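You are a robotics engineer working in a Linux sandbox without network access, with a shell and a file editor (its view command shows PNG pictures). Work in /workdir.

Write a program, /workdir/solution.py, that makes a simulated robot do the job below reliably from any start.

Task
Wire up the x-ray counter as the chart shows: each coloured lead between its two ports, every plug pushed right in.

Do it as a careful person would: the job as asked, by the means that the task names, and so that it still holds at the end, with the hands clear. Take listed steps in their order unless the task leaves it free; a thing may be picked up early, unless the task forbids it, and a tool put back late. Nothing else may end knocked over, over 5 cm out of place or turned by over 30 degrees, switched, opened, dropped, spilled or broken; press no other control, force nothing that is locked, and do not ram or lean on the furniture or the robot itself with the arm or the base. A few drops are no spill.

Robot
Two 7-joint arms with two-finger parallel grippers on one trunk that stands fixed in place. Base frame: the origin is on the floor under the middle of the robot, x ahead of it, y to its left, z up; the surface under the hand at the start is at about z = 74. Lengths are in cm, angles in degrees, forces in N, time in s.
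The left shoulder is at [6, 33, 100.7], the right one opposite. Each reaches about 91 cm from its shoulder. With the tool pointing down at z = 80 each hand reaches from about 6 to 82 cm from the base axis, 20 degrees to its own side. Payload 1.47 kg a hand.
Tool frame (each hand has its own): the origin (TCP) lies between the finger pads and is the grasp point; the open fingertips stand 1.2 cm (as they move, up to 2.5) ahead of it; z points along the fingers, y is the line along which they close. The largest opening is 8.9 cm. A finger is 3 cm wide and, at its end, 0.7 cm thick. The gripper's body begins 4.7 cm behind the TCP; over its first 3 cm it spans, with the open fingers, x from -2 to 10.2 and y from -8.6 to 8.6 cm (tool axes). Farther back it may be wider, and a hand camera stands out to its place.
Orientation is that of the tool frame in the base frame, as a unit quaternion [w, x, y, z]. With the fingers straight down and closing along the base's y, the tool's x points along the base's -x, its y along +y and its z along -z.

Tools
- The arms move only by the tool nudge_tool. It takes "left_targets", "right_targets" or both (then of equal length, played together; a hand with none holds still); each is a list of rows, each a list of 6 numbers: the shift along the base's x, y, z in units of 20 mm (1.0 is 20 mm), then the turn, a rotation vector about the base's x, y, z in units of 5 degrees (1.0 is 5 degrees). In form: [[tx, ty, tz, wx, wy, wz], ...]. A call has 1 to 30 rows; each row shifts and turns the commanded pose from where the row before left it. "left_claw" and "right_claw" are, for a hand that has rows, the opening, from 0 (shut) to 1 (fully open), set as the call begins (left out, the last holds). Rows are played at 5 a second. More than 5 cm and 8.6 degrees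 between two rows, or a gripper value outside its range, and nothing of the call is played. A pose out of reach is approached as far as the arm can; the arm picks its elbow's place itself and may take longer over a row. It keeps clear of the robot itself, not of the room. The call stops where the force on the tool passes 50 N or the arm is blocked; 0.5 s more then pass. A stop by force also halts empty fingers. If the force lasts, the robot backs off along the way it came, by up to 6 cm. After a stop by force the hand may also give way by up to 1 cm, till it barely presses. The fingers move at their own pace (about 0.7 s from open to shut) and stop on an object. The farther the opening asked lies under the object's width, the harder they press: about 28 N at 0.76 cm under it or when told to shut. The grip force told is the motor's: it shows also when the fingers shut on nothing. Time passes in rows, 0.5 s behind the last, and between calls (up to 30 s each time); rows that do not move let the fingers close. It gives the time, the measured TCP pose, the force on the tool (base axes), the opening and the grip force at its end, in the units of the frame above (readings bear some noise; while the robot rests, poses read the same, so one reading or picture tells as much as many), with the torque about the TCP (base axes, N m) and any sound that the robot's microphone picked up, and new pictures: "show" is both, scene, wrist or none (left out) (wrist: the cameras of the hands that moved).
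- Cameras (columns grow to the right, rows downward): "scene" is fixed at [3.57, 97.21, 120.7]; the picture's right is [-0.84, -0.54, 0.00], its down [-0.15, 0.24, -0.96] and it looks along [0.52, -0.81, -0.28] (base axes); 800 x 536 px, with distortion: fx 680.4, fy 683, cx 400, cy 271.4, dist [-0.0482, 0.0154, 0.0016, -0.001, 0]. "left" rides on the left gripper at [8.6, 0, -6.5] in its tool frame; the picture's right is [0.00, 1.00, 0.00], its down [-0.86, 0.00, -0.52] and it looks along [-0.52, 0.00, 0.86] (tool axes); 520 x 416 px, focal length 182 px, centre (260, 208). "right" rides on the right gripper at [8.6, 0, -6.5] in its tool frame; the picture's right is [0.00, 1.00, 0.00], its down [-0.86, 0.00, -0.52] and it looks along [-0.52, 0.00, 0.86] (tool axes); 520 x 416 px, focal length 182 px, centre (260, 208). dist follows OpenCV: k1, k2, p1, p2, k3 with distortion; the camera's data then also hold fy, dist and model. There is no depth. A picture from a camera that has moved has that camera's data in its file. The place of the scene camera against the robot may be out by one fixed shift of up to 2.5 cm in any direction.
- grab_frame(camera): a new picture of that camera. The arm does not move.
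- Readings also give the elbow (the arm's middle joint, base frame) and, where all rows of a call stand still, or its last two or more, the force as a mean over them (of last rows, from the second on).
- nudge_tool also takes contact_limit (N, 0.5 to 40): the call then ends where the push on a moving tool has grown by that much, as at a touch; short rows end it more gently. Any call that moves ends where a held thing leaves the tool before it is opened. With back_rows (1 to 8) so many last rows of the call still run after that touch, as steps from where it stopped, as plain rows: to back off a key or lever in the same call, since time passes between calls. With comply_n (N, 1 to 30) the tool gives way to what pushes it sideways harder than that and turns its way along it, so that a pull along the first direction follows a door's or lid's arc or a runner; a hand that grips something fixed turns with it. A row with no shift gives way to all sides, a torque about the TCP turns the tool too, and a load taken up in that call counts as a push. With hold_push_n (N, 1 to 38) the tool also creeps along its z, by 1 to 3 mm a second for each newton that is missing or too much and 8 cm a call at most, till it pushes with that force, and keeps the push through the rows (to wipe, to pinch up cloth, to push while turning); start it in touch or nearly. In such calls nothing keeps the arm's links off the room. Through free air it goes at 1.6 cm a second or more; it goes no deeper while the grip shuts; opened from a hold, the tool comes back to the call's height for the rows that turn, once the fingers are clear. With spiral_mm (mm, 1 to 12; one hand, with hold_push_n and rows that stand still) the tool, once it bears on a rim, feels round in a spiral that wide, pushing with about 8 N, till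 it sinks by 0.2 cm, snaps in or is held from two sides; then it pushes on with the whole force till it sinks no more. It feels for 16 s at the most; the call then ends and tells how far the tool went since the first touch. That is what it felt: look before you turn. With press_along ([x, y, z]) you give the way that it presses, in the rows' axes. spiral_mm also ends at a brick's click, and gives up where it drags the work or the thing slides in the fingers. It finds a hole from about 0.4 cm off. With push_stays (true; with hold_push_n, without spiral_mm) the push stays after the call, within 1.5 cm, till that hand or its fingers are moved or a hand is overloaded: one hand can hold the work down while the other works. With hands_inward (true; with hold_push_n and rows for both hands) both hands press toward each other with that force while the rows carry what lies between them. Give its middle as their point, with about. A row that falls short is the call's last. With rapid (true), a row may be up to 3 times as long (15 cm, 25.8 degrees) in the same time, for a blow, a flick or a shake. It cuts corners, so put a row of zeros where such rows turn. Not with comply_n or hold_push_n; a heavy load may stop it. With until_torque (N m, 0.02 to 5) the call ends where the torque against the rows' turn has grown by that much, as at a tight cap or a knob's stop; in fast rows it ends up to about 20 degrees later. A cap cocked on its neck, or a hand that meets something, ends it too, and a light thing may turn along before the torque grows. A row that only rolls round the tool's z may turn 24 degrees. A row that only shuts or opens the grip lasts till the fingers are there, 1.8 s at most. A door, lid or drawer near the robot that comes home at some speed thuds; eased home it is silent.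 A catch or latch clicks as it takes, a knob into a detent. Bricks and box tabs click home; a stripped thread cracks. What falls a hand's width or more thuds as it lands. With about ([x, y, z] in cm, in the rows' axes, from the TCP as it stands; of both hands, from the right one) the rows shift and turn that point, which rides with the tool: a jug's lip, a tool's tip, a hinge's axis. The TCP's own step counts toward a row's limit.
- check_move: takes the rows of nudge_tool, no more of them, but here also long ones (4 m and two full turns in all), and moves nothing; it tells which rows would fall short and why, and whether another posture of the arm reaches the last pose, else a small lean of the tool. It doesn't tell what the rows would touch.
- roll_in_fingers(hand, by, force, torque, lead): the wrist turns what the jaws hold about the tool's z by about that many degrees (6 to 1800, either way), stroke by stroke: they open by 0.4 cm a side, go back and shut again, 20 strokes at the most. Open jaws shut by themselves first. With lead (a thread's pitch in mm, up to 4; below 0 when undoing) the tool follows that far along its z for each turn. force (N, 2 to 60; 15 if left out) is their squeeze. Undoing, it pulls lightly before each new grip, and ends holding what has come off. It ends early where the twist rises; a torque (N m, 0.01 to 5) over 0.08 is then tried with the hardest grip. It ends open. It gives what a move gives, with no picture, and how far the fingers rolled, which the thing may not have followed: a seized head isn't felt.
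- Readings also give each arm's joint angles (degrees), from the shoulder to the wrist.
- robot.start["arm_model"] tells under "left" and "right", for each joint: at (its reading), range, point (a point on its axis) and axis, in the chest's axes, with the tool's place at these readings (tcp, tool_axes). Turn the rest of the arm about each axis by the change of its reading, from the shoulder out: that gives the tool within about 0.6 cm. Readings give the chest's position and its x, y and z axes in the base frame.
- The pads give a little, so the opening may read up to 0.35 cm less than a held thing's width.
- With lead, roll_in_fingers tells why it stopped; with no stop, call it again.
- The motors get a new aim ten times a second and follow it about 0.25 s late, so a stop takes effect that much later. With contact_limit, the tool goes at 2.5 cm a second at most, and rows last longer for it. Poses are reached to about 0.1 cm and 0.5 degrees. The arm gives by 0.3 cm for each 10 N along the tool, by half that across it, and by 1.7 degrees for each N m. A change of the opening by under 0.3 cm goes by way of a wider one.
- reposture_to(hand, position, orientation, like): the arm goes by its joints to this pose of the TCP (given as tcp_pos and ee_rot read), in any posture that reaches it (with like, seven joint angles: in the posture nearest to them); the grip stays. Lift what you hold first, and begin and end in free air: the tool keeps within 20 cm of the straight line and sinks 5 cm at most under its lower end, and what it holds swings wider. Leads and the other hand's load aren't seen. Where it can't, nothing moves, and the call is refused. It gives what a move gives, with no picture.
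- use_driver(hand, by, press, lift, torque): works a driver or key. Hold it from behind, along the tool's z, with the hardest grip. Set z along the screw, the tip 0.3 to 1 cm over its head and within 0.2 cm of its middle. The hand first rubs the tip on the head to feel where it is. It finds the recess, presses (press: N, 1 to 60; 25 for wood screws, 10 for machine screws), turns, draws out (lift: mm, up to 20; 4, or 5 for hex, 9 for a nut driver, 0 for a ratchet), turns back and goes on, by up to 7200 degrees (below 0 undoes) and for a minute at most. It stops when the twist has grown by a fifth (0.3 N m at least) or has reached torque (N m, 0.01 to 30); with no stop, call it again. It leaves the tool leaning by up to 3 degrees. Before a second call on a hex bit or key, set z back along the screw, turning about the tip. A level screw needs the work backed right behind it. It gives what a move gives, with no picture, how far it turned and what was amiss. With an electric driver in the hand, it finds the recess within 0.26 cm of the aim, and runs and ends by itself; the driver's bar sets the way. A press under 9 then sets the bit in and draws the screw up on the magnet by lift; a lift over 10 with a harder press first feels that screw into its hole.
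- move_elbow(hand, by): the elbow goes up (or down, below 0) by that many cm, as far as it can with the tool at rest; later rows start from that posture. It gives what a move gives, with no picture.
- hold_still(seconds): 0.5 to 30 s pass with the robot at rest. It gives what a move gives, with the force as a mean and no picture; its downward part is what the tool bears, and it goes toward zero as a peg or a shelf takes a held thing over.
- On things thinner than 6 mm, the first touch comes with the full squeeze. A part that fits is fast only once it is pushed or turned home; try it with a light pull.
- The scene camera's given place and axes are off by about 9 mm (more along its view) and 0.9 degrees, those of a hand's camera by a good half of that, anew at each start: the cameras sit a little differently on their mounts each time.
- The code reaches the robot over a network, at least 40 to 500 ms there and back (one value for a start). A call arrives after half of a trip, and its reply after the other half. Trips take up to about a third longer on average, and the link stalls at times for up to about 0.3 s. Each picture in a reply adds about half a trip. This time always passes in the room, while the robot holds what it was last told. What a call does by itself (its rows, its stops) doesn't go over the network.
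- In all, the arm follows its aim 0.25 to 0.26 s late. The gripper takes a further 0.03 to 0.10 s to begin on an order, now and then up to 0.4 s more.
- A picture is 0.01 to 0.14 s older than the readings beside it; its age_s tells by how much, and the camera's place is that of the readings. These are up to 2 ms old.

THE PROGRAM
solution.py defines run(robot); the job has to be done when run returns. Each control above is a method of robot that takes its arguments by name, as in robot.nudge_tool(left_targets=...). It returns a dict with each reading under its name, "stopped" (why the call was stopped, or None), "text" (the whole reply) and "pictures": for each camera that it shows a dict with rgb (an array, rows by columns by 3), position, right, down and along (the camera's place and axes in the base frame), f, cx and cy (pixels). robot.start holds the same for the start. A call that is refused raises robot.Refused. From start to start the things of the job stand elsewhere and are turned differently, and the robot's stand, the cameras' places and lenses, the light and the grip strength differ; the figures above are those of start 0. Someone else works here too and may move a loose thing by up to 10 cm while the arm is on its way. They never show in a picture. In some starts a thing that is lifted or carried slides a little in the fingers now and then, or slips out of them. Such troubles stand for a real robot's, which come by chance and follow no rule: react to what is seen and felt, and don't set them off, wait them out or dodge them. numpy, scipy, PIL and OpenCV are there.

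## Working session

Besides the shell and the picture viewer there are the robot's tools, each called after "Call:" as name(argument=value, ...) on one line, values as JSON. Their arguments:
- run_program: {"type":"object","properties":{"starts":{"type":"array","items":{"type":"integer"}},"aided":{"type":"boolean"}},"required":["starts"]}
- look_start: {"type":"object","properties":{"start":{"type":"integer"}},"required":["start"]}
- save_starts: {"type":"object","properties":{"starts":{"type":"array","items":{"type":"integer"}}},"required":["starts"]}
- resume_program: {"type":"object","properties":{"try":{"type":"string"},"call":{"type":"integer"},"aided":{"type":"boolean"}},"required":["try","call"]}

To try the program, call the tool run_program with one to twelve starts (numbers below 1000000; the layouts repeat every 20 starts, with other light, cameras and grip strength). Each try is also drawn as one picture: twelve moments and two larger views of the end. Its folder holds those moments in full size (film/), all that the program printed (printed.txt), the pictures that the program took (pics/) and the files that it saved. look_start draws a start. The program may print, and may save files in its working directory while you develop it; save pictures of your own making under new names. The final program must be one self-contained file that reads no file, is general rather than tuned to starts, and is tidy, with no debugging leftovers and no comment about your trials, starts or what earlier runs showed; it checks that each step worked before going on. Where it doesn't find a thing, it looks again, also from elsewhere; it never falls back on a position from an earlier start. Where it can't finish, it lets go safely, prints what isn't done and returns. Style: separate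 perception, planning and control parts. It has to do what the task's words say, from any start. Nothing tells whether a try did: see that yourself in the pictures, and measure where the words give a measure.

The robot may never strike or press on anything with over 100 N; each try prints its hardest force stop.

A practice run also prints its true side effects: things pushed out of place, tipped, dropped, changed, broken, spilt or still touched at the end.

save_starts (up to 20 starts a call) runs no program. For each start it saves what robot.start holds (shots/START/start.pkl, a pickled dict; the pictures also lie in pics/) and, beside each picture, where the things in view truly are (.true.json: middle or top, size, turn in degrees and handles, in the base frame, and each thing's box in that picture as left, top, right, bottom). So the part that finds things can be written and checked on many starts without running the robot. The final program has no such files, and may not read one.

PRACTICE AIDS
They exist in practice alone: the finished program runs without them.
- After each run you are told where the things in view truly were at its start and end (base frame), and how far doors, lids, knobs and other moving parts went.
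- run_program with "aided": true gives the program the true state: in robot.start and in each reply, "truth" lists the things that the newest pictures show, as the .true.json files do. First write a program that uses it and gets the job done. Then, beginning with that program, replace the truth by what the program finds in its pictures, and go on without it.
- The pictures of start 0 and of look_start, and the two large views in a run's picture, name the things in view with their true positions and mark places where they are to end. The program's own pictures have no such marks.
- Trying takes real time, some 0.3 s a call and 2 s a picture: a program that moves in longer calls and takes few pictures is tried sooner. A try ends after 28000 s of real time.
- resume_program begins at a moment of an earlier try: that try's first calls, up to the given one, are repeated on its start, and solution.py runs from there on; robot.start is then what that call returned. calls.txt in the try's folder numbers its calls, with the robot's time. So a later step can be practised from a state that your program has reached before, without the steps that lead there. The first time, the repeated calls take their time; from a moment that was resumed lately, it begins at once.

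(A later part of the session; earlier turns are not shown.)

```bash
cd /workdir && cat src/a_geometry.py; cat tmp/ctx.py; cat tmp/t_show.py
```

```text
"""Wires up the x-ray counter: each coloured lead between the two ports that the chart joins.

Lengths are in cm, angles in degrees, forces in N. The file has four parts: the sizes of the
equipment and some geometry, perception, planning, and control.
"""
import functools
import itertools
from collections import Counter
from dataclasses import dataclass, replace

import cv2
import numpy as np
from scipy import ndimage
from scipy.optimize import least_squares
from scipy.spatial import ConvexHull
from scipy.spatial.transform import Rotation

# ----------------------------------------------------------------------------------------------
# Equipment and geometry
# ----------------------------------------------------------------------------------------------

HANDS = ("left", "right")
SIDE = {"left": 1.0, "right": -1.0}
COLOURS = ("red", "green", "blue", "yellow")

TABLE_Z = 74.0
BOARD_THICKNESS = 0.8

# Each unit has a frame at the middle of its front panel's foot: x into the panel, y to the left.
# The ports are listed from left to right, as on the chart, with their unit and their y.
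PORTS = {
    "DETECTOR SIGNAL": ("detector", 2.3),
    "DETECTOR HV": ("detector", -2.3),
    "HV SUPPLY OUT": ("crate", 12.75),
    "ANALYSER IN": ("crate", 6.35),
    "ANALYSER OUT": ("crate", 2.15),
    "AMPLIFIER IN": ("crate", -2.15),
    "AMPLIFIER OUT": ("crate", -6.35),
    "COUNTER IN": ("crate", -10.65),
    "COUNTER GATE": ("crate", -14.85),
}
PORT_HEIGHT = 5.0
BOARD_X, BOARD_Y = (-21.5, 15.5), (-28.0, 46.0)  # in the crate's frame
DETECTOR_Y = 30.0  # where on the board the search for the detector begins

# Boxes (x range, y range, z range) in each unit's frame: its housing first, then knobs, foot, handles.
SOLIDS = {
    "crate": [((0, 14), (-18, 18), (0, 16)),
              *(((-1.2, 0), (y - 1.1, y + 1.1), (9.9, 12.1)) for y in (12.75, 4.25, -4.25)),
              *(((-8.2, 2.2), (y - 0.8, y + 0.8), (0, 2.0)) for y in (44.5, -26.5))],
    "detector": [((0, 13), (-4.5, 4.5), (0, 10.6)), ((-1, 13), (-6, 6), (0, 1.0))],
}
NEAR_WALL = ((-60, 40), (-70, -43), (0, 80))  # in the crate's frame
TRUNK = ((-20, 12), (-24, 24), (0, 135))  # in the base frame

# A plug has its origin on its axis at the shoulder, which meets the panel when it is right in.
PLUG_RADIUS = 0.7
COLLAR_END, BARREL_END, BOOT_END = 0.8, 2.8, 4.0  # distances behind the shoulder
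BOOT_RADII = (0.4, 0.28)
CABLE_RADIUS = 0.225
PIN_LENGTH = {"red": 3.0, "green": 1.0, "blue": 1.0, "yellow": 1.0}

UP = np.array([0.0, 0.0, 1.0])


def turn(axis, angle):
    return Rotation.from_euler(axis, angle, degrees=True).as_matrix()


def wrap(angle):
    return (angle + 180.0) % 360.0 - 180.0


def within(value, bounds):
    return min(bounds) < value < max(bounds)


def unit(vector):
    return vector / np.linalg.norm(vector, axis=-1, keepdims=True)


def bearing(vector):
    return float(np.degrees(np.arctan2(vector[1], vector[0])))


def attitude(yaw, pitch=0.0, roll=0.0):
    """Axes of a thing whose x points along `yaw`, nose up by `pitch`, rolled about the level."""
    return turn("z", yaw) @ turn("x", roll) @ turn("y", -pitch)


def tool_attitude(yaw, tilt=0.0, roll=0.0):
    """Fingers down and leaning toward `yaw` by `tilt`, with the hand camera behind them."""
    return attitude(yaw, tilt, roll) @ np.diag([-1.0, 1.0, -1.0])


@dataclass(frozen=True)
class Pose:
    """A frame: its origin and its axes (as columns) in the frame that holds it."""
    p: np.ndarray
    R: np.ndarray

    def to_outer(self, points):
        return np.asarray(points, float) @ self.R.T + self.p

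    def to_local(self, points):
        return (np.asarray(points, float) - self.p) @ self.R

    def __matmul__(self, other):
        return Pose(self.to_outer(other.p), self.R @ other.R)

    def inverse(self):
        return Pose(-self.p @ self.R, self.R.T)

    def shifted(self, shift):
        return Pose(self.p + shift, self.R)

    @property
    def axis(self):
        return self.R[:, 0]

    @property
    def yaw(self):
        return bearing(self.axis)

    @property
    def pitch(self):
        return float(np.degrees(np.arcsin(np.clip(self.axis[2], -1.0, 1.0))))


def level_pose(x, y, z, yaw):
    return Pose(np.array([x, y, z], float), turn("z", yaw))


BASE = level_pose(0, 0, 0, 0)


def port_in_unit(port):
    return np.array([0.0, PORTS[port][1], PORT_HEIGHT])


def ports_of(name):
    return [port for port, (owner, _) in PORTS.items() if owner == name]


@dataclass
class Rig:
    """Where the crate and the detector stand."""
    units: dict

    @property
    def crate(self):
        return self.units["crate"]

    @property
    def board_z(self):
        return self.crate.p[2]

    def port(self, port):
        """The pose of a plug that is right in this port."""
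        owner = self.units[PORTS[port][0]]
        return Pose(owner.to_outer(port_in_unit(port)), owner.R)

    def shift_owner(self, port, shift):
        name = PORTS[port][0]
        self.units[name] = self.units[name].shifted(shift)

    def y_of(self, pose):
        """How far to the left of the crate's middle the pose is."""
        return float(self.crate.to_local(pose.p)[1])

    def covers(self, point):
        """Whether the point lies within a unit's housing, seen from above."""
        for name, ((xs, ys, _), *_) in SOLIDS.items():
            x, y, _ = self.units[name].to_local(point)
            if xs[0] < x < xs[1] and ys[0] < y < ys[1]:
                return True
        return False

    def floor_z(self, points, margin=0.0):
        """The height of the board, taken as wider by `margin`, or of the table under each point."""
        bounds = np.array([BOARD_X, BOARD_Y])
        off_middle = np.abs(self.crate.to_local(points)[..., :2] - bounds.mean(axis=1))
        return self.board_z - BOARD_THICKNESS * (off_middle > np.ptp(bounds, axis=1) / 2 + margin).any(axis=-1)

    def is_level(self, points, margin):
        """Whether the points lie all on the board or all off it, and not near its edge."""
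        return np.ptp([self.floor_z(points, margin), self.floor_z(points, -margin)]) == 0.0


FINGER_TIP, FINGER_HALF_WIDTH, FINGER_THICKNESS = 2.5, 1.55, 0.7
FULL_OPENING = 8.87


def corners(xs, ys, zs):
    return np.array(list(itertools.product(xs, ys, zs)), float)


def finger_parts(opening):
    """Convex pieces of the two fingers in the tool's frame, each given by its corners."""
    inner = opening / 2
    knuckle = min(5.15 + inner, 8.6)
    tip = FINGER_TIP - 1.3 * max(0.0, (opening - 3.0) / (FULL_OPENING - 3.0)) ** 2
    width = (-FINGER_HALF_WIDTH, FINGER_HALF_WIDTH)
    one = [corners(width, (inner, inner + FINGER_THICKNESS), (tip - 4.0, tip)),
           corners(width, (inner + FINGER_THICKNESS, inner + 1.3), (tip - 4.0, tip - 1.2)),
           np.vstack([corners((-0.9, 0.9), (inner + 0.5, inner + 2.4), (tip - 2.8,)),
                      corners((-0.9, 0.9), (1.0, knuckle), (-4.7,))])]
    return one + [part * [1, -1, 1] for part in one]


def body_parts():
    """Convex pieces of the gripper's body, its camera and the wrist, in the tool's frame."""
    ring = np.radians(np.arange(0, 360, 30))
    wrist = np.array([(6.0 * np.cos(a), 6.0 * np.sin(a), z) for a in ring for z in (-15.0, -24.0)])
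    camera = [(x, y, z) for x, z in ((9.9, -6.7), (11.1, -8.7), (8.6, -10.2), (7.5, -8.2))
              for y in (-1.4, 1.4)]
    return [corners((-2.3, 2.3), (-5.1, 5.1), (-4.7, -8.0)),
            np.vstack([corners((-2.3, 2.3), (-5.1, 5.1), (-8.0,)),
                       corners((-3.4, 3.4), (-5.1, 5.1), (-14.0,))]),
            corners((-5.5, -3.3), (-1.7, 1.7), (-8.1, -11.8)), np.array(camera), wrist]


@dataclass(frozen=True)
class Grip:
    """How a plug sits in the fingers: the TCP's place behind its shoulder and over its axis."""
    setback: float
    height: float
    tilt: float

    @classmethod
    def between(cls, tool, plug):
        """The grip that results when the fingers shut on the plug and bring it to their middle."""
        x, _, z = tool.to_local(plug.p)
        along = plug.axis @ tool.R
        tilt = np.arctan2(along[2], -along[0])
        return cls(float(z * np.sin(tilt) - x * np.cos(tilt)), float(z * np.cos(tilt) + x * np.sin(tilt)),
                   float(np.degrees(tilt)))

    @property
    def tool_in_plug(self):
        return Pose(np.array([-self.setback, 0.0, self.height]), tool_attitude(0.0, self.tilt))

    @property
    def plug_in_tool(self):
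        return self.tool_in_plug.inverse()

    @property
    def edge(self):
        """The rear and the front corner of the fingers' ends, in the plug's frame."""
        return self.tool_in_plug.to_outer(corners((FINGER_HALF_WIDTH, -FINGER_HALF_WIDTH), (0.0,), (FINGER_TIP,)))

    @property
    def bite(self):
        """How far the fingers' ends reach past the plug's axis, where they lie well beside its barrel."""
        xs, _, zs = self.edge.T
        rear, front = max(xs[0], -BARREL_END) + 0.3, min(xs[1], 0.0) - 0.3
        return -np.interp([rear, front], xs, zs).min() if rear < front else -PLUG_RADIUS

    @property
    def suits_plugging(self):
        """Whether the grip is firm, leaves the barrel in view, and keeps the hand off the panel."""
        return self.bite > 0.17 and within(self.tilt, (13.0, 26.0)) and within(self.setback, (2.3, 3.0))
import sys,re
def clean(l): return re.sub(r' q\[[^]]*\]','',l.rstrip())[:int(__import__('os').environ.get('W',190))]
pat=sys.argv[1]; before=int(sys.argv[2])
for run in sys.argv[3:]:
    L=[l for l in open(f'/workdir/runs/{run}/log.txt') if not re.match(r'# (plug_gap|find_|calibrate|read_chart|plan_swing)',l)]
    last=-9
    for i,l in enumerate(L):
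        if l.startswith('!!') and re.search(pat,l):
            if i-last>2:
                head=[x for x in L[:i] if x.startswith('=====')][-1]
                print('-----',run,head.strip())
                for x in L[max(0,i-before):i+1]: print(clean(x))
            last=i
exec(open('/workdir/tmp/lib.py').read())
run=sys.argv[1]; ims=[]
z=float(os.environ.get('Z',1.5))
for n in sys.argv[2:]:
    d,v,rig,g=loadv(f'runs/{run}/v{int(n):03d}.pkl')
    if v is None:
        c=list(d['pictures'])[0]; im=cv2.resize(d['pictures'][c]['rgb'][:,:,::-1].copy(),None,fx=z,fy=z)
    else: im=bgr(v,z)
    im=np.ascontiguousarray(im); cv2.putText(im,n,(5,20),0,0.7,(255,255,255),2); ims.append(im)
sheet(ims,int(os.environ.get('C',2)))
```

```bash
cd /workdir && for r in 012_start25 012_start30; do echo "=== $r"; grep -nE '^(=====|!!|# (plan_resting|plan_haul|plan_grasp|fit_plug|find_loose_plugs blue))' runs/$r/log.txt | cut -c1-170 | head -90; done
```

```text
=== 012_start25
24:===== search 
29:# find_loose_plugs blue (-5.98,-16.75,0.70) y-90 p0.0; (-6.11,22.69,0.70) y91 p0.0
35:# find_loose_plugs blue (-6.08,22.73,0.70) y90 p0.0; (-6.02,-16.74,0.70) y-89 p0.0
37:===== drag red left 17.0
43:# fit_plug red flat=False (-9.77,37.82,0.64) y90 p0.5 [0.95 0.95] T[-0.02 -0.01  0.07] tilt 90
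44:# fit_plug red flat=True (-9.76,37.82,0.70) y90 p0.0 [0.94 0.94] T[-0.03 -0.01  0.  ] tilt 90
45:# plan_grasp open 2.5 sb 2.60 h 2.20 tilt 16.0 bite 0.37 roll 0 cost -2.12
47:# fit_plug red flat=False (-9.77,37.83,0.71) y90 p1.9 [0.95 0.95 0.93] T[-0.02 -0.03  0.01] tilt 90
48:# fit_plug red flat=True (-9.76,37.82,0.70) y90 p0.0 [0.95 0.93 0.93] T[-0.03 -0.01  0.  ] tilt 90
49:# plan_grasp open 2.5 sb 2.60 h 2.20 tilt 16.0 bite 0.37 roll 0 cost -2.12
54:===== put_down 54.7
55:# plan_resting_place (-10.00,54.70,-0.10) y90 p0.0
64:# find_loose_plugs blue (-6.02,22.71,0.70) y90 p0.0
66:===== drag green left 12.0
70:# fit_plug green flat=False (-17.16,40.31,0.65) y90 p1.0 [0.95 0.95] T[-0.03 -0.    0.08] tilt 90
71:# fit_plug green flat=True (-17.15,40.30,0.70) y90 p0.0 [0.94 0.94] T[-0.04  0.    0.  ] tilt 90
72:# plan_grasp open 2.5 sb 2.60 h 2.20 tilt 16.0 bite 0.37 roll 0 cost -2.12
74:# fit_plug green flat=False (-17.16,40.32,0.69) y90 p1.4 [0.95 0.94 0.92] T[-0.03 -0.01  0.05] tilt 90
75:# fit_plug green flat=True (-17.15,40.30,0.70) y90 p0.0 [0.94 0.93 0.92] T[-0.03  0.    0.  ] tilt 90
76:# plan_grasp open 2.5 sb 2.60 h 2.20 tilt 16.0 bite 0.37 roll 0 cost -2.12
81:===== put_down 52.2
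82:# plan_resting_place (-17.00,52.21,-0.10) y90 p0.0
91:# find_loose_plugs blue (-6.02,-16.75,0.70) y-90 p0.0; (-6.13,22.71,0.70) y90 p0.0
93:===== drag blue left 8.0
95:# find_loose_plugs blue (-6.05,22.81,0.70) y90 p0.0
97:# fit_plug blue flat=False (-6.05,22.83,0.70) y90 p0.5 [0.94 0.95] T[-0.04 -0.02  0.02] tilt 90
98:# fit_plug blue flat=True (-6.06,22.82,0.70) y90 p0.0 [0.94 0.95] T[-0.04 -0.02  0.  ] tilt 90
99:# plan_grasp open 2.0 sb 2.35 h 2.29 tilt 16.0 bite 0.36 roll -3 cost -1.51
101:# fit_plug blue flat=False (-6.05,22.82,0.68) y90 p-0.3 [0.94 0.95 0.92] T[-0.04 -0.02  0.02] tilt 90
102:# fit_plug blue flat=True (-6.06,22.82,0.70) y90 p0.0 [0.94 0.95 0.92] T[-0.03 -0.02  0.  ] tilt 90
103:# plan_grasp open 2.0 sb 2.35 h 2.29 tilt 16.0 bite 0.36 roll -3 cost -1.51
109:===== put_down 30.7
110:# plan_resting_place (-7.00,30.71,0.70) y90 p0.0
119:# find_loose_plugs blue (-7.02,30.57,0.70) y86 p0.0; (-3.39,-8.34,0.70) y-77 p0.0
121:===== connect green AMPLIFIER IN right y-9.6
127:# fit_plug green flat=False (-17.63,-9.63,0.71) y-91 p1.4 [0.92 0.93] T[ 0.01 -0.01  0.04] tilt 90
128:# fit_plug green flat=True (-17.63,-9.62,0.70) y-91 p0.0 [0.91 0.92] T[ 0.01 -0.01  0.02] tilt 90
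129:# plan_grasp open 2.5 sb 2.60 h 2.20 tilt 16.0 bite 0.37 roll 0 cost -2.12
132:# fit_plug green flat=False (-17.62,-9.63,0.68) y-91 p1.0 [0.92 0.93 0.93] T[-0.   -0.01  0.07] tilt 90
133:# fit_plug green flat=True (-17.63,-9.61,0.70) y-91 p0.0 [0.91 0.92 0.92] T[ 0.01 -0.03  0.02] tilt 90
134:# plan_grasp open 2.5 sb 2.60 h 2.20 tilt 16.0 bite 0.37 roll 0 cost -2.12
156:# find_loose_plugs blue (-7.00,30.52,0.70) y85 p0.0; (-3.39,-8.48,0.70) y-77 p0.0
158:===== connect blue AMPLIFIER OUT right y-8.5
160:# find_loose_plugs blue (-3.48,-8.47,0.70) y-78 p0.0
162:# fit_plug blue flat=False (-3.50,-8.48,0.71) y-79 p1.5 [0.93 0.94] T[-0.   -0.02  0.05] tilt 90
163:# fit_plug blue flat=True (-3.50,-8.48,0.70) y-78 p0.0 [0.92 0.94] T[ 0.02 -0.03  0.02] tilt 90
164:# plan_grasp none
165:!! pick_up HITCH there is no room to grasp the blue plug
166:!! connect HITCH there is no room to grasp the blue plug
167:===== recover 
174:# find_loose_plugs blue (-3.40,-8.39,0.70) y-77 p0.0
176:===== haul blue
179:# find_loose_plugs blue (-7.00,30.55,0.70) y85 p0.0; (-3.42,-8.40,0.70) y-77 p0.0
181:# plan_haul blue n28 end [-3.8  -6.64  0.7 ] (-6.61,8.54,2.57) y-77 p0.0 -> (-16.00,8.54,3.10) y-90 p0.0
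183:# plan_haul blue n36 end [-3.8  -6.64  0.7 ] (-6.64,8.52,2.57) y-78 p0.0 -> (-16.00,8.52,3.10) y-90 p0.0
194:# find_loose_plugs blue (-7.83,28.73,0.70) y40 p0.0; (-6.13,-5.29,0.70) y-58 p0.0
196:===== connect blue AMPLIFIER OUT right y-5.3
198:# find_loose_plugs blue (-6.17,-5.34,0.70) y-58 p0.0
200:# fit_plug blue flat=False (-6.21,-5.34,0.73) y-59 p0.1 [0.92 0.93] T[-0.    0.02 -0.  ] tilt 89
201:# fit_plug blue flat=True (-6.20,-5.33,0.70) y-59 p0.0 [0.92 0.93] T[-0.01  0.01  0.02] tilt 89
202:# plan_grasp none
203:!! pick_up HITCH there is no room to grasp the blue plug
204:!! connect HITCH there is no room to grasp the blue plug
205:===== recover 
212:# find_loose_plugs blue (-6.16,-5.26,0.70) y-57 p0.0
214:===== haul blue
218:# find_loose_plugs blue (-7.86,28.78,0.70) y42 p0.0; (-6.13,-5.29,0.70) y-58 p0.0
220:# plan_haul blue n35 end [-7.14 -3.75  0.7 ] (-10.80,2.67,2.57) y-47 p0.0 -> (-16.00,2.67,3.10) y-90 p0.0
222:# plan_haul blue n26 end [-7.14 -3.75  0.7 ] (-16.39,8.59,2.57) y-69 p0.0 -> (-16.00,4.28,3.10) y-90 p0.0
233:# find_loose_plugs blue (-7.05,24.93,0.70) y46 p0.0; (-3.29,-4.19,0.70) y-37 p0.0
235:===== connect blue AMPLIFIER OUT right y-4.2
237:!! pick_up HITCH the blue plug is not where it was
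238:!! connect HITCH the blue plug is not where it was
239:===== recover 
246:# find_loose_plugs blue (-6.99,24.96,0.70) y46 p0.0; (-3.21,-4.14,0.70) y-35 p0.0
248:===== connect yellow COUNTER IN right y-13.8
253:# fit_plug yellow flat=False (-13.52,-13.77,0.77) y-90 p1.4 [0.92 0.93] T[ 0.02 -0.07 -0.01] tilt 90
254:# fit_plug yellow flat=True (-13.50,-13.76,0.70) y-90 p0.0 [0.92 0.93] T[ 0.01 -0.08  0.02] tilt 90
255:# plan_grasp open 2.5 sb 2.60 h 2.20 tilt 16.0 bite 0.37 roll 0 cost -2.12
257:# fit_plug yellow flat=False (-13.50,-13.77,0.71) y-90 p1.0 [0.92 0.94 0.93] T[ 0.   -0.07  0.04] tilt 90
258:# fit_plug yellow flat=True (-13.50,-13.76,0.70) y-90 p0.0 [0.92 0.93 0.92] T[ 0.   -0.08  0.02] tilt 90
259:# plan_grasp open 2.5 sb 2.60 h 2.20 tilt 16.0 bite 0.37 roll 0 cost -2.12
281:# find_loose_plugs blue (-6.87,25.04,0.70) y46 p0.0
283:===== connect yellow ANALYSER OUT left y20.0
288:# fit_plug yellow flat=False (-15.42,20.14,0.58) y96 p-0.5 [0.9  0.92] T[-0.02  0.06  0.11] tilt 90
289:# fit_plug yellow flat=True (-15.38,20.15,0.70) y95 p0.0 [0.92 0.92] T[-0.05  0.05  0.  ] tilt 90
290:# plan_grasp open 2.5 sb 2.60 h 2.20 tilt 16.0 bite 0.37 roll 0 cost -1.51 PART [-4.71 -0.7   1.35]
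292:# fit_plug yellow flat=False (-15.41,20.16,0.66) y96 p0.8 [0.91 0.93 0.92] T[-0.02  0.04  0.07] tilt 90
293:# fit_plug yellow flat=True (-15.40,20.15,0.70) y96 p0.0 [0.92 0.92 0.93] T[-0.04  0.05  0.  ] tilt 90
294:# plan_grasp open 2.5 sb 2.60 h 2.20 tilt 16.0 bite 0.37 roll 0 cost -1.51 PART [-4.71 -0.7   1.35]
=== 012_start30
25:===== search 
29:# find_loose_plugs blue (-6.05,-16.75,0.70) y-90 p0.0; (-6.07,22.75,0.70) y90 p0.0
35:# find_loose_plugs blue (-6.05,-16.67,0.70) y-90 p0.0; (-6.09,22.67,0.70) y90 p0.0
37:===== drag red left 17.0
42:# fit_plug red flat=False (-9.78,37.78,0.68) y90 p0.0 [0.95 0.94] T[0.04 0.01 0.03] tilt 90
43:# fit_plug red flat=True (-9.78,37.78,0.70) y90 p0.0 [0.95 0.94] T[0.03 0.01 0.02] tilt 90
44:# plan_grasp open 2.5 sb 2.60 h 2.20 tilt 16.0 bite 0.37 roll 0 cost -2.12
46:# fit_plug red flat=False (-9.78,37.78,0.71) y90 p0.8 [0.95 0.94 0.93] T[0.04 0.   0.02] tilt 90
47:# fit_plug red flat=True (-9.78,37.78,0.70) y90 p0.0 [0.95 0.94 0.93] T[0.04 0.01 0.02] tilt 90
48:# plan_grasp open 2.5 sb 2.60 h 2.20 tilt 16.0 bite 0.37 roll 0 cost -2.12
53:===== put_down 54.6
54:# plan_resting_place (-10.00,54.64,-0.10) y90 p0.0
63:# find_loose_plugs blue (-6.05,22.74,0.70) y90 p0.0
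65:===== drag green left 12.0
69:# fit_plug green flat=False (-17.17,40.30,0.71) y90 p0.9 [0.94 0.94] T[ 0.03 -0.02  0.04] tilt 90
70:# fit_plug green flat=True (-17.17,40.29,0.70) y90 p0.0 [0.93 0.94] T[ 0.03 -0.01  0.02] tilt 90
71:# plan_grasp open 2.5 sb 2.60 h 2.20 tilt 16.0 bite 0.37 roll 0 cost -2.12
73:# fit_plug green flat=False (-17.18,40.30,0.69) y90 p0.7 [0.94 0.94 0.92] T[ 0.04 -0.02  0.04] tilt 90
74:# fit_plug green flat=True (-17.17,40.29,0.70) y90 p0.0 [0.93 0.94 0.92] T[ 0.03 -0.01  0.02] tilt 90
75:# plan_grasp open 2.5 sb 2.60 h 2.20 tilt 16.0 bite 0.37 roll 0 cost -2.12
80:===== put_down 52.2
81:# plan_resting_place (-16.00,52.24,-0.10) y90 p0.0
90:# find_loose_plugs blue (-6.05,-16.79,0.70) y-90 p0.0; (-6.04,22.74,0.70) y90 p0.0
92:===== drag blue left 8.0
94:# find_loose_plugs blue (-6.06,22.78,0.70) y90 p0.0
96:# fit_plug blue flat=False (-6.07,22.78,0.72) y90 p0.9 [0.94 0.94] T[ 0.02 -0.    0.02] tilt 90
97:# fit_plug blue flat=True (-6.06,22.78,0.70) y90 p0.0 [0.94 0.93] T[0.02 0.   0.02] tilt 90
98:# plan_grasp open 2.0 sb 2.35 h 2.29 tilt 16.0 bite 0.36 roll -3 cost -1.51
100:# fit_plug blue flat=False (-6.06,22.78,0.70) y90 p0.2 [0.94 0.93 0.91] T[0.02 0.   0.03] tilt 90
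101:# fit_plug blue flat=True (-6.06,22.78,0.70) y90 p0.0 [0.94 0.93 0.91] T[0.02 0.   0.02] tilt 90
102:# plan_grasp open 2.0 sb 2.35 h 2.29 tilt 16.0 bite 0.36 roll -3 cost -1.51
107:===== put_down 30.7
108:# plan_resting_place (-7.00,30.74,0.70) y90 p0.0
117:# find_loose_plugs blue (-5.05,-8.41,0.70) y-86 p0.0; (-6.97,30.80,0.70) y89 p0.0
119:===== connect green AMPLIFIER IN right y-9.6
124:# fit_plug green flat=False (-17.27,-9.55,0.82) y-92 p2.0 [0.91 0.92] T[-0.03 -0.07 -0.03] tilt 90
125:# fit_plug green flat=True (-17.29,-9.54,0.70) y-92 p0.0 [0.91 0.92] T[-0.02 -0.08  0.04] tilt 90
126:# plan_grasp open 2.5 sb 2.60 h 2.20 tilt 16.0 bite 0.37 roll 0 cost -2.12
128:# fit_plug green flat=False (-17.29,-9.54,0.72) y-92 p0.5 [0.91 0.92 0.92] T[-0.01 -0.08  0.03] tilt 90
129:# fit_plug green flat=True (-17.29,-9.54,0.70) y-92 p0.0 [0.91 0.92 0.93] T[-0.01 -0.08  0.04] tilt 90
130:# plan_grasp open 2.5 sb 2.60 h 2.20 tilt 16.0 bite 0.37 roll 0 cost -2.12
151:# find_loose_plugs blue (-6.83,30.71,0.70) y88 p0.0; (-4.28,-8.39,0.70) y-81 p0.0
153:===== connect blue AMPLIFIER OUT right y-8.4
155:# find_loose_plugs blue (-4.30,-8.42,0.70) y-82 p0.0
157:# fit_plug blue flat=False (-4.32,-8.43,0.72) y-83 p1.9 [0.93 0.94] T[-0.   -0.07  0.07] tilt 90
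158:# fit_plug blue flat=True (-4.31,-8.42,0.70) y-82 p0.0 [0.93 0.94] T[ 0.01 -0.08  0.04] tilt 90
159:# plan_grasp none
160:!! pick_up HITCH there is no room to grasp the blue plug
161:!! connect HITCH there is no room to grasp the blue plug
162:===== recover 
169:# find_loose_plugs blue (-4.29,-8.29,0.70) y-81 p0.0
171:===== haul blue
174:# find_loose_plugs blue (-6.85,30.76,0.70) y89 p0.0; (-4.28,-8.31,0.70) y-81 p0.0
176:# plan_haul blue n14 end [-4.56 -6.51  0.7 ] none
177:!! haul HITCH there is no room to pinch the blue cable
178:===== recover 
185:# find_loose_plugs blue (-6.81,30.72,0.70) y88 p0.0; (-4.28,-8.33,0.70) y-81 p0.0
187:===== connect blue AMPLIFIER OUT right y-8.3
189:# find_loose_plugs blue (-4.31,-8.43,0.70) y-82 p0.0
191:# fit_plug blue flat=False (-4.35,-8.43,0.78) y-83 p1.8 [0.93 0.94] T[ 0.03 -0.06  0.  ] tilt 90
192:# fit_plug blue flat=True (-4.31,-8.42,0.70) y-82 p0.0 [0.93 0.94] T[ 0.01 -0.08  0.04] tilt 90
193:# plan_grasp none
194:!! pick_up HITCH there is no room to grasp the blue plug
195:!! connect HITCH there is no room to grasp the blue plug
196:===== recover 
203:# find_loose_plugs blue (-4.33,-8.29,0.70) y-82 p0.0
205:===== haul blue
208:# find_loose_plugs blue (-6.82,30.71,0.70) y88 p0.0; (-4.28,-8.34,0.70) y-81 p0.0
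210:# plan_haul blue n9 end [-4.59 -6.51  0.7 ] none
211:!! haul HITCH there is no room to pinch the blue cable
212:===== recover 
219:# find_loose_plugs blue (-6.79,30.73,0.70) y88 p0.0; (-4.30,-8.33,0.70) y-82 p0.0
221:===== connect blue AMPLIFIER OUT right y-8.3
223:# find_loose_plugs blue (-4.32,-8.42,0.70) y-82 p0.0
225:# fit_plug blue flat=False (-4.36,-8.42,0.78) y-83 p2.2 [0.93 0.94] T[ 0.04 -0.08  0.01] tilt 90
226:# plan_grasp open 2.0 sb 1.40 h 2.47 tilt -8.0 bite 0.18 roll 17 cost 4.43
228:# fit_plug blue flat=False (-4.31,-8.41,0.71) y-82 p0.5 [0.93 0.94 0.93] T[ 0.02 -0.09  0.05] tilt 90
229:# fit_plug blue flat=True (-4.31,-8.40,0.70) y-82 p0.0 [0.93 0.94 0.93] T[ 0.02 -0.09  0.04] tilt 90
230:# plan_grasp none
231:!! pick_up HITCH there is no room to grasp the blue plug
232:!! connect HITCH there is no room to grasp the blue plug
233:===== recover 
241:# find_loose_plugs blue (-6.81,30.69,0.70) y88 p0.0; (-4.29,-8.35,0.70) y-82 p0.0
243:===== connect yellow COUNTER IN right y-13.7
247:# fit_plug yellow flat=False (-13.27,-13.80,0.85) y-90 p3.2 [0.92 0.93] T[-0.03 -0.02 -0.03] tilt 90
248:# plan_grasp open 2.5 sb 2.60 h 2.23 tilt 16.0 bite 0.34 roll 0 cost -2.01
250:# fit_plug yellow flat=False (-13.29,-13.79,0.70) y-90 p1.1 [0.92 0.93 0.93] T[-0.02 -0.03  0.06] tilt 90
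251:# fit_plug yellow flat=True (-13.29,-13.77,0.70) y-90 p0.0 [0.92 0.93 0.92] T[-0.02 -0.04  0.04] tilt 90
252:# plan_grasp open 2.5 sb 2.60 h 2.20 tilt 16.0 bite 0.37 roll 0 cost -2.12
274:# find_loose_plugs blue (-6.99,30.70,0.70) y88 p0.0; (-4.46,-8.37,0.70) y-81 p0.0
```

```bash
cd /workdir && for r in 012_start25 012_start30; do sed -n 88,120p runs/$r/log.txt | grep -E 'PIC' | cut -c1-60,170-260; done; sed -n 103,118p runs/012_start25/log.txt | sed 's/ q\[[^]]*\]//' | cut -c1-200; cat tmp/t_show2.py
```

```text
   41 t 142.7 l n16 p[-4.81 21.32 21.27] a[  3.3 -10.3   0.1
   42 t 152.4 l n16 p[-6.07 29.47 11.2 ] a[90.2  0.2  0.1] F
   43 t 155.4 l n 6 p[-14.98  29.74  11.2 ] a[90.2  0.3 -0. 
   44 t 160.7 l n10 p[-6.44 20.33  5.93] a[90.  15.5 -3. ] F
   55 t 187.5 l n16 p[-4.62 10.9  21.11] a[ 0.1 -9.9  0. ] F
   42 t 148.6 l n16 p[-5.9  29.4  11.24] a[89.5 -0.2 -0.5] F
   43 t 151.2 l n 6 p[-15.13  29.62  11.34] a[90.2  0.1  0.2
   44 t 156.2 l n10 p[-6.26 20.44  6.05] a[89.9 15.9 -2.9] F
   54 t 181.6 l n16 p[-4.61 10.81 21.31] a[ 0.1 -9.9  0.2] F
# plan_grasp open 2.0 sb 2.35 h 2.29 tilt 16.0 bite 0.36 roll -3 cost -1.51
   45 t 164.7 l n 4 p[-6.15 20.54  4.23] a[90.1 16.1 -3.1] F[-0.1  0.  -0. ] w1.97 g0 ey27   
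   46 t 166.9 l n 7 p[-6.22 20.44  3.14] a[90.1 16.1 -3.1] F[ 0.  -0.3 -0.3] w1.97 g0 ey27 {'contact_limit': 4.0}  
   47 t 168.2 l n 3 p[-6.22 20.46  2.93] a[90.  15.8 -2.7] F[-0.  -0.2  0. ] w1.97 g0 ey27 {'contact_limit': 4.0}  
   48 t 169.6 l n 2 p[-6.19 20.47  2.92] a[90.  15.8 -2.7] F[-0.3  0.2 -0.4] w1.38 g28 ey27   
   49 t 171.4 l n 5 p[-6.25 20.46  4.95] a[90.  16.2 -3.2] F[-0.  -0.4  0.1] w1.38 g29 ey28   
===== put_down 30.7
# plan_resting_place (-7.00,30.71,0.70) y90 p0.0
   50 t 174.8 l n 5 p[-6.28 20.44 10.57] a[90.  16.2 -3.2] F[0.1 0.1 0.3] w1.38 g28 ey31   
   51 t 177.6 l n10 p[-7.12 28.51  4.42] a[90.2 15.8 -0. ] F[-0.1  0.2 -0.6] w1.38 g28 ey31   
   52 t 179.9 l n 8 p[-6.89 28.31  2.89] a[89.8 15.8  0. ] F[ 0.8 -0.4  0. ] w1.38 g28 ey30 {'contact_limit': 3.0}  ['stopped in row 7 (left hand): TOUCH']
   53 t 181.3 l n 2 p[-6.9  28.32  2.89] a[89.8 15.8  0. ] F[ 0.1 -0.2  0.1] w1.94 g0 ey30   
   54 t 183.4 l n 6 p[-6.96 28.29 10.49] a[89.8 15.8  0. ] F[-0.   0.   0.2] w1.94 g0 ey32   
   55 t 187.5 l n16 p[-4.62 10.9  21.11] a[ 0.1 -9.9  0. ] F[0.1 0.2 0.3] w1.94 g0 ey29  PIC 055 
# find_loose_plugs red (-9.71,11.22,0.70) y-92 p0.0
# find_loose_plugs green (-17.54,-9.58,0.70) y-91 p0.0
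exec(open('/workdir/tmp/lib.py').read())
ims=[]
z=float(os.environ.get('Z',1.0))
for a in sys.argv[1:]:
    run,n=a.split(':')
    d=load(f'runs/{run}/v{int(n):03d}.pkl'); c=list(d['pictures'])[0]
    im=d['pictures'][c]['rgb']
    if im.ndim<3: im=cv2.imdecode(im,1)
    im=cv2.resize(im[:,:,::-1].copy(),None,fx=z,fy=z,interpolation=cv2.INTER_CUBIC)
    im=np.ascontiguousarray(im[:int(float(os.environ.get('H',1))*im.shape[0])]); cv2.putText(im,a,(5,20),0,0.6,(255,255,255),2); ims.append(im)
sheet(ims,int(os.environ.get('C',3)))
```

```bash
cd /workdir && for r in runs/012_*; do echo -n "$r: "; awk '/===== drag blue/{f=1} f&&/find_loose_plugs blue/{n++; if(n==2){print; exit}}' $r/log.txt | cut -c20-140; done; for r in runs/011_*; do echo -n "$r: "; awk '/===== drag blue/{f=1} f&&/find_loose_plugs blue/{n++; if(n==2){print; exit}}' $r/log.txt | cut -c20-140; done
```

```text
runs/012_start22: blue (-7.03,-8.47,0.70) y-87 p0.0; (-6.96,30.78,0.70) y89 p0.0
runs/012_start23: blue (-6.00,-8.53,0.70) y-89 p0.0; (-7.06,30.62,0.70) y89 p0.0
runs/012_start25: blue (-7.02,30.57,0.70) y86 p0.0; (-3.39,-8.34,0.70) y-77 p0.0
runs/012_start26: blue (-6.51,-8.35,0.70) y-92 p0.0; (-7.38,30.91,0.70) y90 p0.0
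runs/012_start27: blue (-8.72,-8.57,0.70) y-96 p0.0; (-7.08,30.72,0.70) y90 p0.0
runs/012_start28: blue (-7.21,-8.37,0.70) y-85 p0.0; (-6.92,30.81,0.70) y89 p0.0
runs/012_start30: blue (-5.05,-8.41,0.70) y-86 p0.0; (-6.97,30.80,0.70) y89 p0.0
runs/012_start31: blue (-6.15,-8.59,0.70) y-87 p0.0; (-6.97,30.60,0.70) y87 p0.0
runs/012_start32: blue (-9.82,-8.59,0.70) y-100 p0.0; (-6.99,30.63,0.70) y91 p0.0
runs/012_start33: blue (-10.17,-8.33,0.70) y-100 p0.0; (-7.06,30.73,0.70) y91 p0.0
runs/012_start34: blue (-6.08,-8.60,0.70) y-89 p0.0; (-6.97,30.54,0.70) y89 p0.0
runs/012_start35: blue (-6.13,-8.38,0.70) y-88 p0.0; (-6.97,30.74,0.70) y88 p0.0
runs/011_start20: blue (-6.40,-8.37,0.70) y-90 p0.0; (-6.95,30.84,0.70) y88 p0.0
runs/011_start21: blue (-11.17,-8.18,0.70) y-104 p0.0; (-7.11,30.78,0.70) y91 p0.0
runs/011_start22: blue (-6.20,-8.28,0.70) y-87 p0.0; (-6.86,30.85,0.70) y85 p0.0
runs/011_start24: blue (-7.10,-8.66,0.70) y-92 p0.0; (-7.04,30.55,0.70) y88 p0.0
runs/011_start25: blue (-6.19,-8.55,0.70) y-89 p0.0; (-6.92,30.56,0.70) y90 p0.0
runs/011_start26: blue (-7.05,-8.41,0.70) y-92 p0.0; (-7.20,30.96,0.70) y89 p0.0
runs/011_start27: blue (-6.38,-8.41,0.70) y-90 p0.0; (-7.02,30.80,0.70) y89 p0.0
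runs/011_start29: blue (-6.84,-8.50,0.70) y-90 p0.0; (-7.04,30.70,0.70) y88 p0.0
runs/011_start31: blue (-5.05,-8.46,0.70) y-87 p0.0; (-6.96,30.64,0.70) y87 p0.0
runs/011_start33: blue (-6.14,-8.45,0.70) y-88 p0.0; (-7.11,30.77,0.70) y89 p0.0
runs/011_start36: blue (-6.29,-8.63,0.70) y-90 p0.0; (-7.01,30.59,0.70) y89 p0.0
runs/011_start38: blue (-7.43,-8.62,0.70) y-93 p0.0; (-7.17,30.70,0.70) y90 p0.0
```

```bash
cd /workdir && C=2 Z=1.6 H=0.75 python tmp/t_show2.py 012_start25:41 012_start25:55 012_start30:54 012_start33:54 2>&1 | tail -3; grep -n PIC runs/012_start33/log.txt | awk '{print $2}' | head -30 | tr '\n' ' '
```

```text
    d=load(f'runs/{run}/v{int(n):03d}.pkl'); c=list(d['pictures'])[0]
  File "<string>", line 5, in load
FileNotFoundError: [Errno 2] No such file or directory: 'runs/012_start33/v054.pkl'
2 3 4 5 7 8 9 10 11 12 13 15 17 18 19 29 30 31 32 42 43 44 45 56 58 59 60 66 75 76 
```

```bash
cd /workdir && C=2 Z=1.6 H=0.75 python tmp/t_show2.py 012_start25:41 012_start25:55 012_start30:54 012_start33:56 2>&1 | tail -3
```

```text
(no output)
```

View /workdir/tmp/a.png

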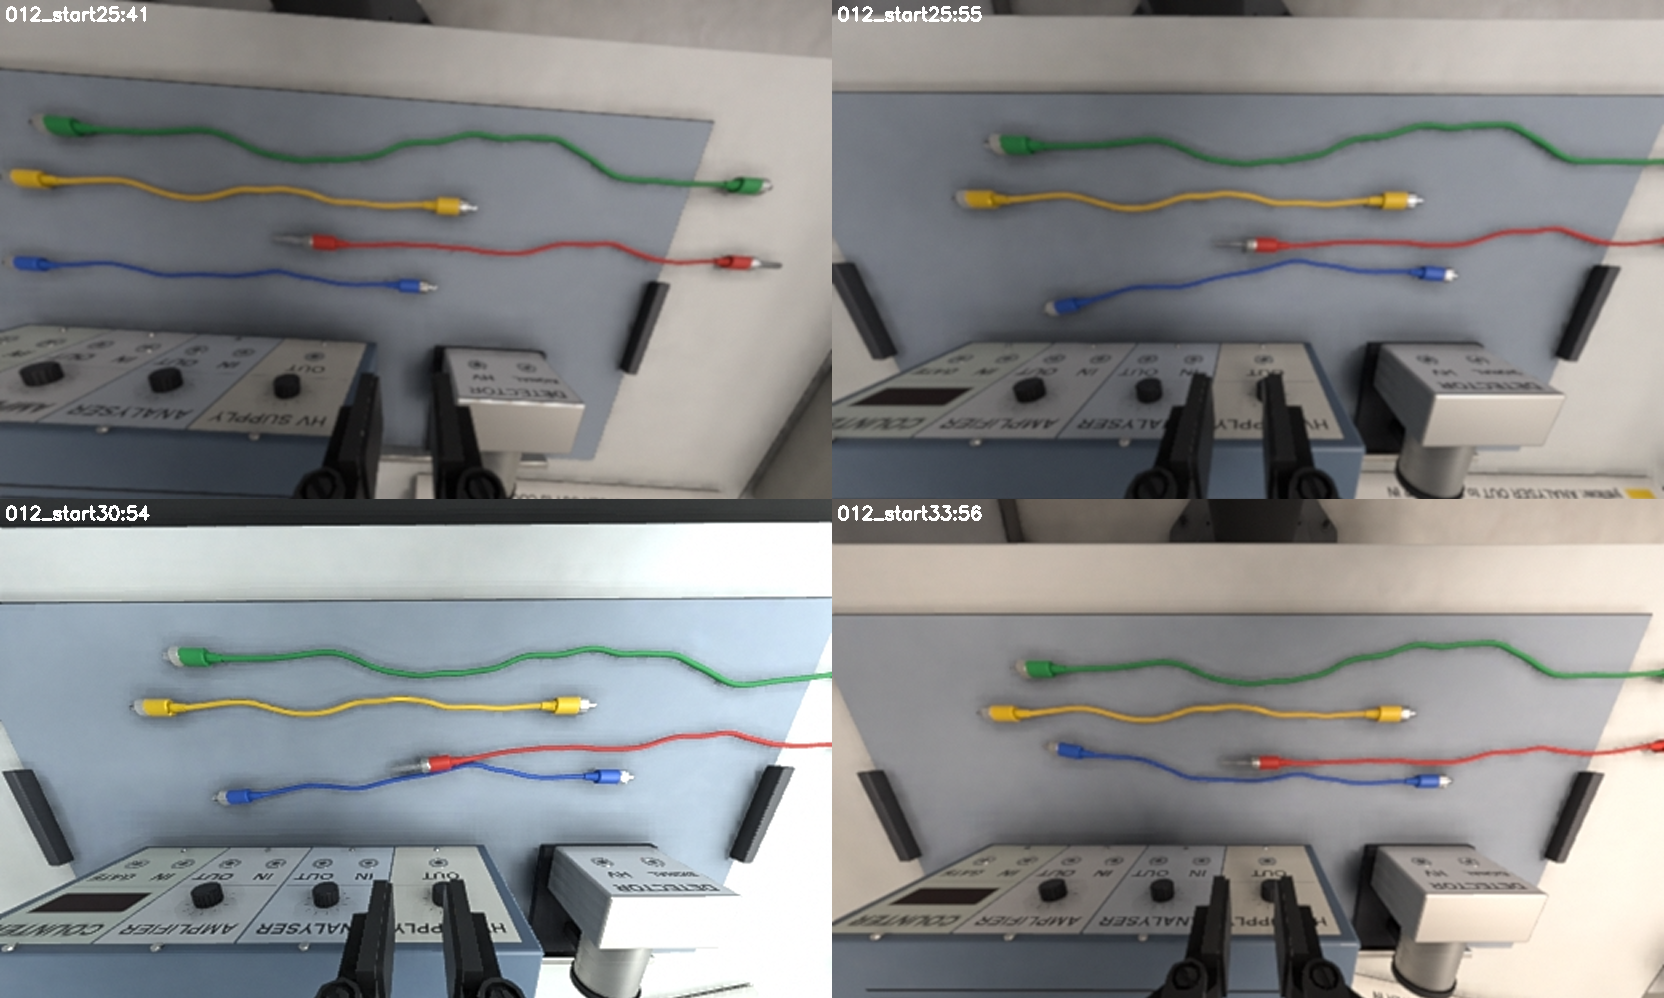

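```bash
cd /workdir && ls runs/012_start22 | grep -v '^v[0-9]'; for r in runs/012_*; do echo "$r: $(grep -c PART $r/log.txt) PART; $(sort $r/printed.txt | uniq -c | cut -c1-110 | tr '\n' '|')"; done
```

```text
calls.txt
film
film.png
log.txt
pics
printed.txt
solution.py
runs/012_start22: 2 PART;       1 Done: all four leads are right in their ports.|      1 sim 646.3 real 1312 grip 28.3|
runs/012_start23: 4 PART;       1 Done: all four leads are right in their ports.|      1 sim 646.2 real 1283 grip 27.6|
runs/012_start25: 2 PART;       1 Not done: the blue lead is not right in AMPLIFIER OUT.|      1 Trying again: the blue plug is not where it was.|      1 Trying again: the fingers did not shut on the blue cable alone.|      5 Trying again: there is no room to grasp the blue plug.|      1 sim 1020.6 real 1801 grip 27.7|
runs/012_start26: 2 PART;       1 Done: all four leads are right in their ports.|      1 sim 697.7 real 1358 grip 22.8|
runs/012_start27: 4 PART;       1 Done: all four leads are right in their ports.|      1 Trying again: the fingers met something beside the yellow plug.|      1 sim 644.7 real 1334 grip 21.8|
runs/012_start28: 6 PART;       1 Done: all four leads are right in their ports.|      1 sim 664.4 real 1373 grip 28.3|
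runs/012_start30: 4 PART;       1 Not done: the blue lead is not right in AMPLIFIER OUT.|      4 Trying again: the fingers did not shut on the blue cable alone.|      6 Trying again: there is no room to grasp the blue plug.|      2 Trying again: there is no room to pinch the blue cable.|      1 sim 964.5 real 1757 grip 27.8|
runs/012_start31: 2 PART;       1 Done: all four leads are right in their ports.|      1 sim 637.7 real 1212 grip 27.8|
runs/012_start32: 9 PART;       1 Done: all four leads are right in their ports.|      2 Trying again: the fingers met something beside the red plug.|      1 sim 899.9 real 1685 grip 27.6|
runs/012_start33: 6 PART;       1 Done: all four leads are right in their ports.|      1 sim 667.8 real 1374 grip 27.5|
runs/012_start34: 4 PART;       1 Done: all four leads are right in their ports.|      1 sim 675.1 real 1290 grip 27.8|
runs/012_start35: 4 PART;       1 Done: all four leads are right in their ports.|      1 Trying again: the blue plug has slid in the fingers.|      1 sim 723.8 real 1603 grip 27.2|
```

```bash
cd /workdir && W=170 python tmp/ctx.py 'met something|slid' 9 012_start27 012_start32 012_start35
```

```text
----- 012_start27 ===== connect yellow ANALYSER OUT left y20.1
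  116 t 357.4 l n10 p[-14.08  17.7    5.93] a[93.8 15.9 -0.3] F[-0.   0.1 -0.2] w2.48 g0 ey28  PIC 116
# fit_plug yellow flat=False (-14.16,20.13,0.69) y91 p-0.4 [0.93 0.94 0.94] T[-0.    0.07  0.01] tilt 90
# fit_plug yellow flat=True (-14.16,20.14,0.70) y91 p0.0 [0.93 0.94 0.93] T[-0.    0.07  0.01] tilt 90
# plan_grasp open 2.5 sb 2.60 h 2.20 tilt 16.0 bite 0.37 roll 0 cost -1.54 PART [-4.71  0.    1.35]
  117 t 362.0 l n 9 p[-14.19  22.35   3.96] a[93.8 15.9  0.2] F[ 0.  -0.1 -0. ] w0.00 g18 ey29
  118 t 363.8 l n 6 p[-14.21  22.44   2.87] a[93.8 15.9 -0.2] F[-0.1  0.1 -0.2] w0.00 g18 ey29 {'contact_limit': 4.0}
  119 t 365.2 l n 2 p[-14.2   22.44   2.88] a[93.8 15.9 -0.2] F[ 0.  -0.   0.1] w2.44 g0 ey29
  120 t 367.3 l n17 p[-14.26  21.06   2.83] a[93.8 15.9 -0.2] F[ 0.2 -0.2 -0.1] w2.44 g0 ey29 {'contact_limit': 4.0}  ['stopped in row 7 (left hand): TOUCH']
  121 t 368.3 l n14 p[-14.23  21.06   2.84] a[93.8 15.9 -0.2] F[-0.4 -0.8  0.1] w2.44 g0 ey29 {'contact_limit': 4.0}  ['stopped in row 2 (left hand): TOUCH']
!! pick_up HITCH the fingers met something beside the yellow plug
----- 012_start32 ===== connect red DETECTOR HV left y54.6
# plan_grasp open 2.5 sb 2.35 h 2.43 tilt 16.0 bite 0.22 roll 0 cost -1.35
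  196 t 623.1 l n10 p[-13.59  48.09   5.4 ] a[97.5 11.1 -0.2] F[ 0.2  0.  -0.4] w2.48 g0 ey30  PIC 196
# fit_plug red flat=False (-13.75,50.03,-0.11) y96 p-2.4 [0.94 0.93 0.91] T[ 0.04 -0.04  0.01] tilt 86
# plan_grasp open 2.5 sb 2.60 h 2.07 tilt 16.0 bite 0.50 roll -0 cost -1.53 PART [-6.71  0.    1.62]
  197 t 627.9 l n10 p[-14.22  54.31   3.16] a[96.4 13.7  0.1] F[ 0.   0.1 -0.4] w0.01 g23 ey32
  198 t 630.1 l n 6 p[-14.29  54.44   2.1 ] a[96.4 13.7  0.1] F[ 0.   0.1 -0.1] w0.01 g23 ey32 {'contact_limit': 4.0}
  199 t 631.5 l n 2 p[-14.29  54.44   2.1 ] a[96.4 13.7  0.1] F[ 0.2 -0.1 -0.3] w2.47 g0 ey32
  200 t 634.4 l n22 p[-13.95  52.1    2.12] a[96.4 13.7 -0. ] F[-0.1  1.5  0. ] w2.47 g0 ey32 {'contact_limit': 4.0}  ['stopped in row 10 (left hand): TOUCH']
  201 t 635.7 l n18 p[-13.91  52.1    2.09] a[96.4 13.7 -0. ] F[-0.1  1.8  0.3] w2.47 g0 ey32 {'contact_limit': 4.0}  ['stopped in row 2 (left hand): TOUCH']
!! pick_up HITCH the fingers met something beside the red plug
----- 012_start32 ===== connect red DETECTOR HV left y50.0
  207 t 660.2 l n10 p[-13.34  47.83   4.99] a[97.1 13.5  0.1] F[ 0.3  0.4 -0.6] w2.47 g0 ey32  PIC 207
# fit_plug red flat=False (-13.74,50.04,-0.10) y97 p-2.7 [0.93 0.94 0.92] T[ 0.03 -0.06  0.  ] tilt 86
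# plan_grasp open 2.5 sb 2.60 h 2.05 tilt 16.0 bite 0.53 roll 0 cost -1.53 PART [-6.71  0.    1.59]
  208 t 664.7 l n10 p[-14.38  54.2    3.09] a[96.7 13.4 -0.2] F[ 0.   0.6 -0.1] w0.01 g23 ey33
  209 t 666.2 l n 3 p[-14.27  54.45   3.  ] a[97.2 13.4  0.3] F[ 0.2  0.  -0.3] w0.01 g22 ey33
  210 t 668.2 l n 6 p[-14.23  54.47   2.12] a[96.7 13.4 -0.2] F[-0.1 -0.   0.2] w0.01 g23 ey33 {'contact_limit': 4.0}
  211 t 669.7 l n 2 p[-14.23  54.46   2.12] a[96.7 13.4 -0.2] F[ 0.3 -0.4 -0. ] w2.48 g0 ey33
  212 t 672.7 l n22 p[-13.96  52.11   2.07] a[96.5 13.5 -0.3] F[-0.1  2.5  0.4] w2.48 g0 ey33 {'contact_limit': 4.0}  ['stopped in row 10 (left hand): TOUCH']
  213 t 674.1 l n18 p[-13.86  52.11   2.05] a[96.5 13.5 -0.3] F[ 0.5  2.4 -0.2] w2.48 g0 ey33 {'contact_limit': 4.0}  ['stopped in row 2 (left hand): TOUCH']
!! pick_up HITCH the fingers met something beside the red plug
----- 012_start35 ===== connect blue ANALYSER IN left y23.6
  151 t 450.0 l n 2 p[-8.36 25.77  2.94] a[70.6 16.1 -0.1] F[ 0.2 -0.2  0.2] w2.48 g0 ey30
  152 t 454.0 l n17 p[-10.01  20.98   2.95] a[70.6 16.1 -0.1] F[ 0.2  0.8 -0.3] w2.48 g0 ey29 {'contact_limit': 4.0}
  153 t 455.1 l n 3 p[-9.82 21.09  2.86] a[70.5 16.   0.5] F[ 0.6  0.1 -0. ] w2.48 g0 ey29 {'contact_limit': 4.0}
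  154 t 456.3 l n 2 p[-9.85 21.12  2.86] a[70.5 16.   0.5] F[0.  0.2 0.2] w1.41 g27 ey29
  155 t 457.9 l n 5 p[-9.96 21.14  4.89] a[70.6 16.1 -0.1] F[-0.2  0.3 -0.1] w1.41 g27 ey30
  156 t 459.7 l n 5 p[-9.94 21.13 10.62] a[70.6 16.1 -0.1] F[-0.1 -0.4  0.3] w1.41 g27 ey30
  157 t 464.2 l n19 p[-5.67  6.29  7.01] a[ 0.5 16.2 -0.3] F[ 0.1  0.2 -0.2] w1.41 g27 ey28  PIC 157
        truth-believed [-0.57  0.06  0.03] tilt 88 believed pitch 0.2
# sits_as_gripped False d -0.10 0.10 3.3 px -3.7 agree 0.93
!! connect HITCH the blue plug has slid in the fingers
```

```bash
cd /workdir && grep PIC runs/012_start27/log.txt | awk '$1>110 && $1<130 {printf "%s ", $1}'; echo; grep PIC runs/012_start32/log.txt | awk '$1>190 && $1<230 {printf "%s ", $1}'; C=3 Z=1.2 python tmp/t_show2.py 012_start27:114 012_start27:116 012_start32:194 012_start32:196 012_start32:207 012_start35:157 2>&1 | tail -1
```

```text
112 114 115 116 123 124 125 126 127 
192 194 195 196 203 204 205 206 207 215 216 217 218 226 227 228 
```

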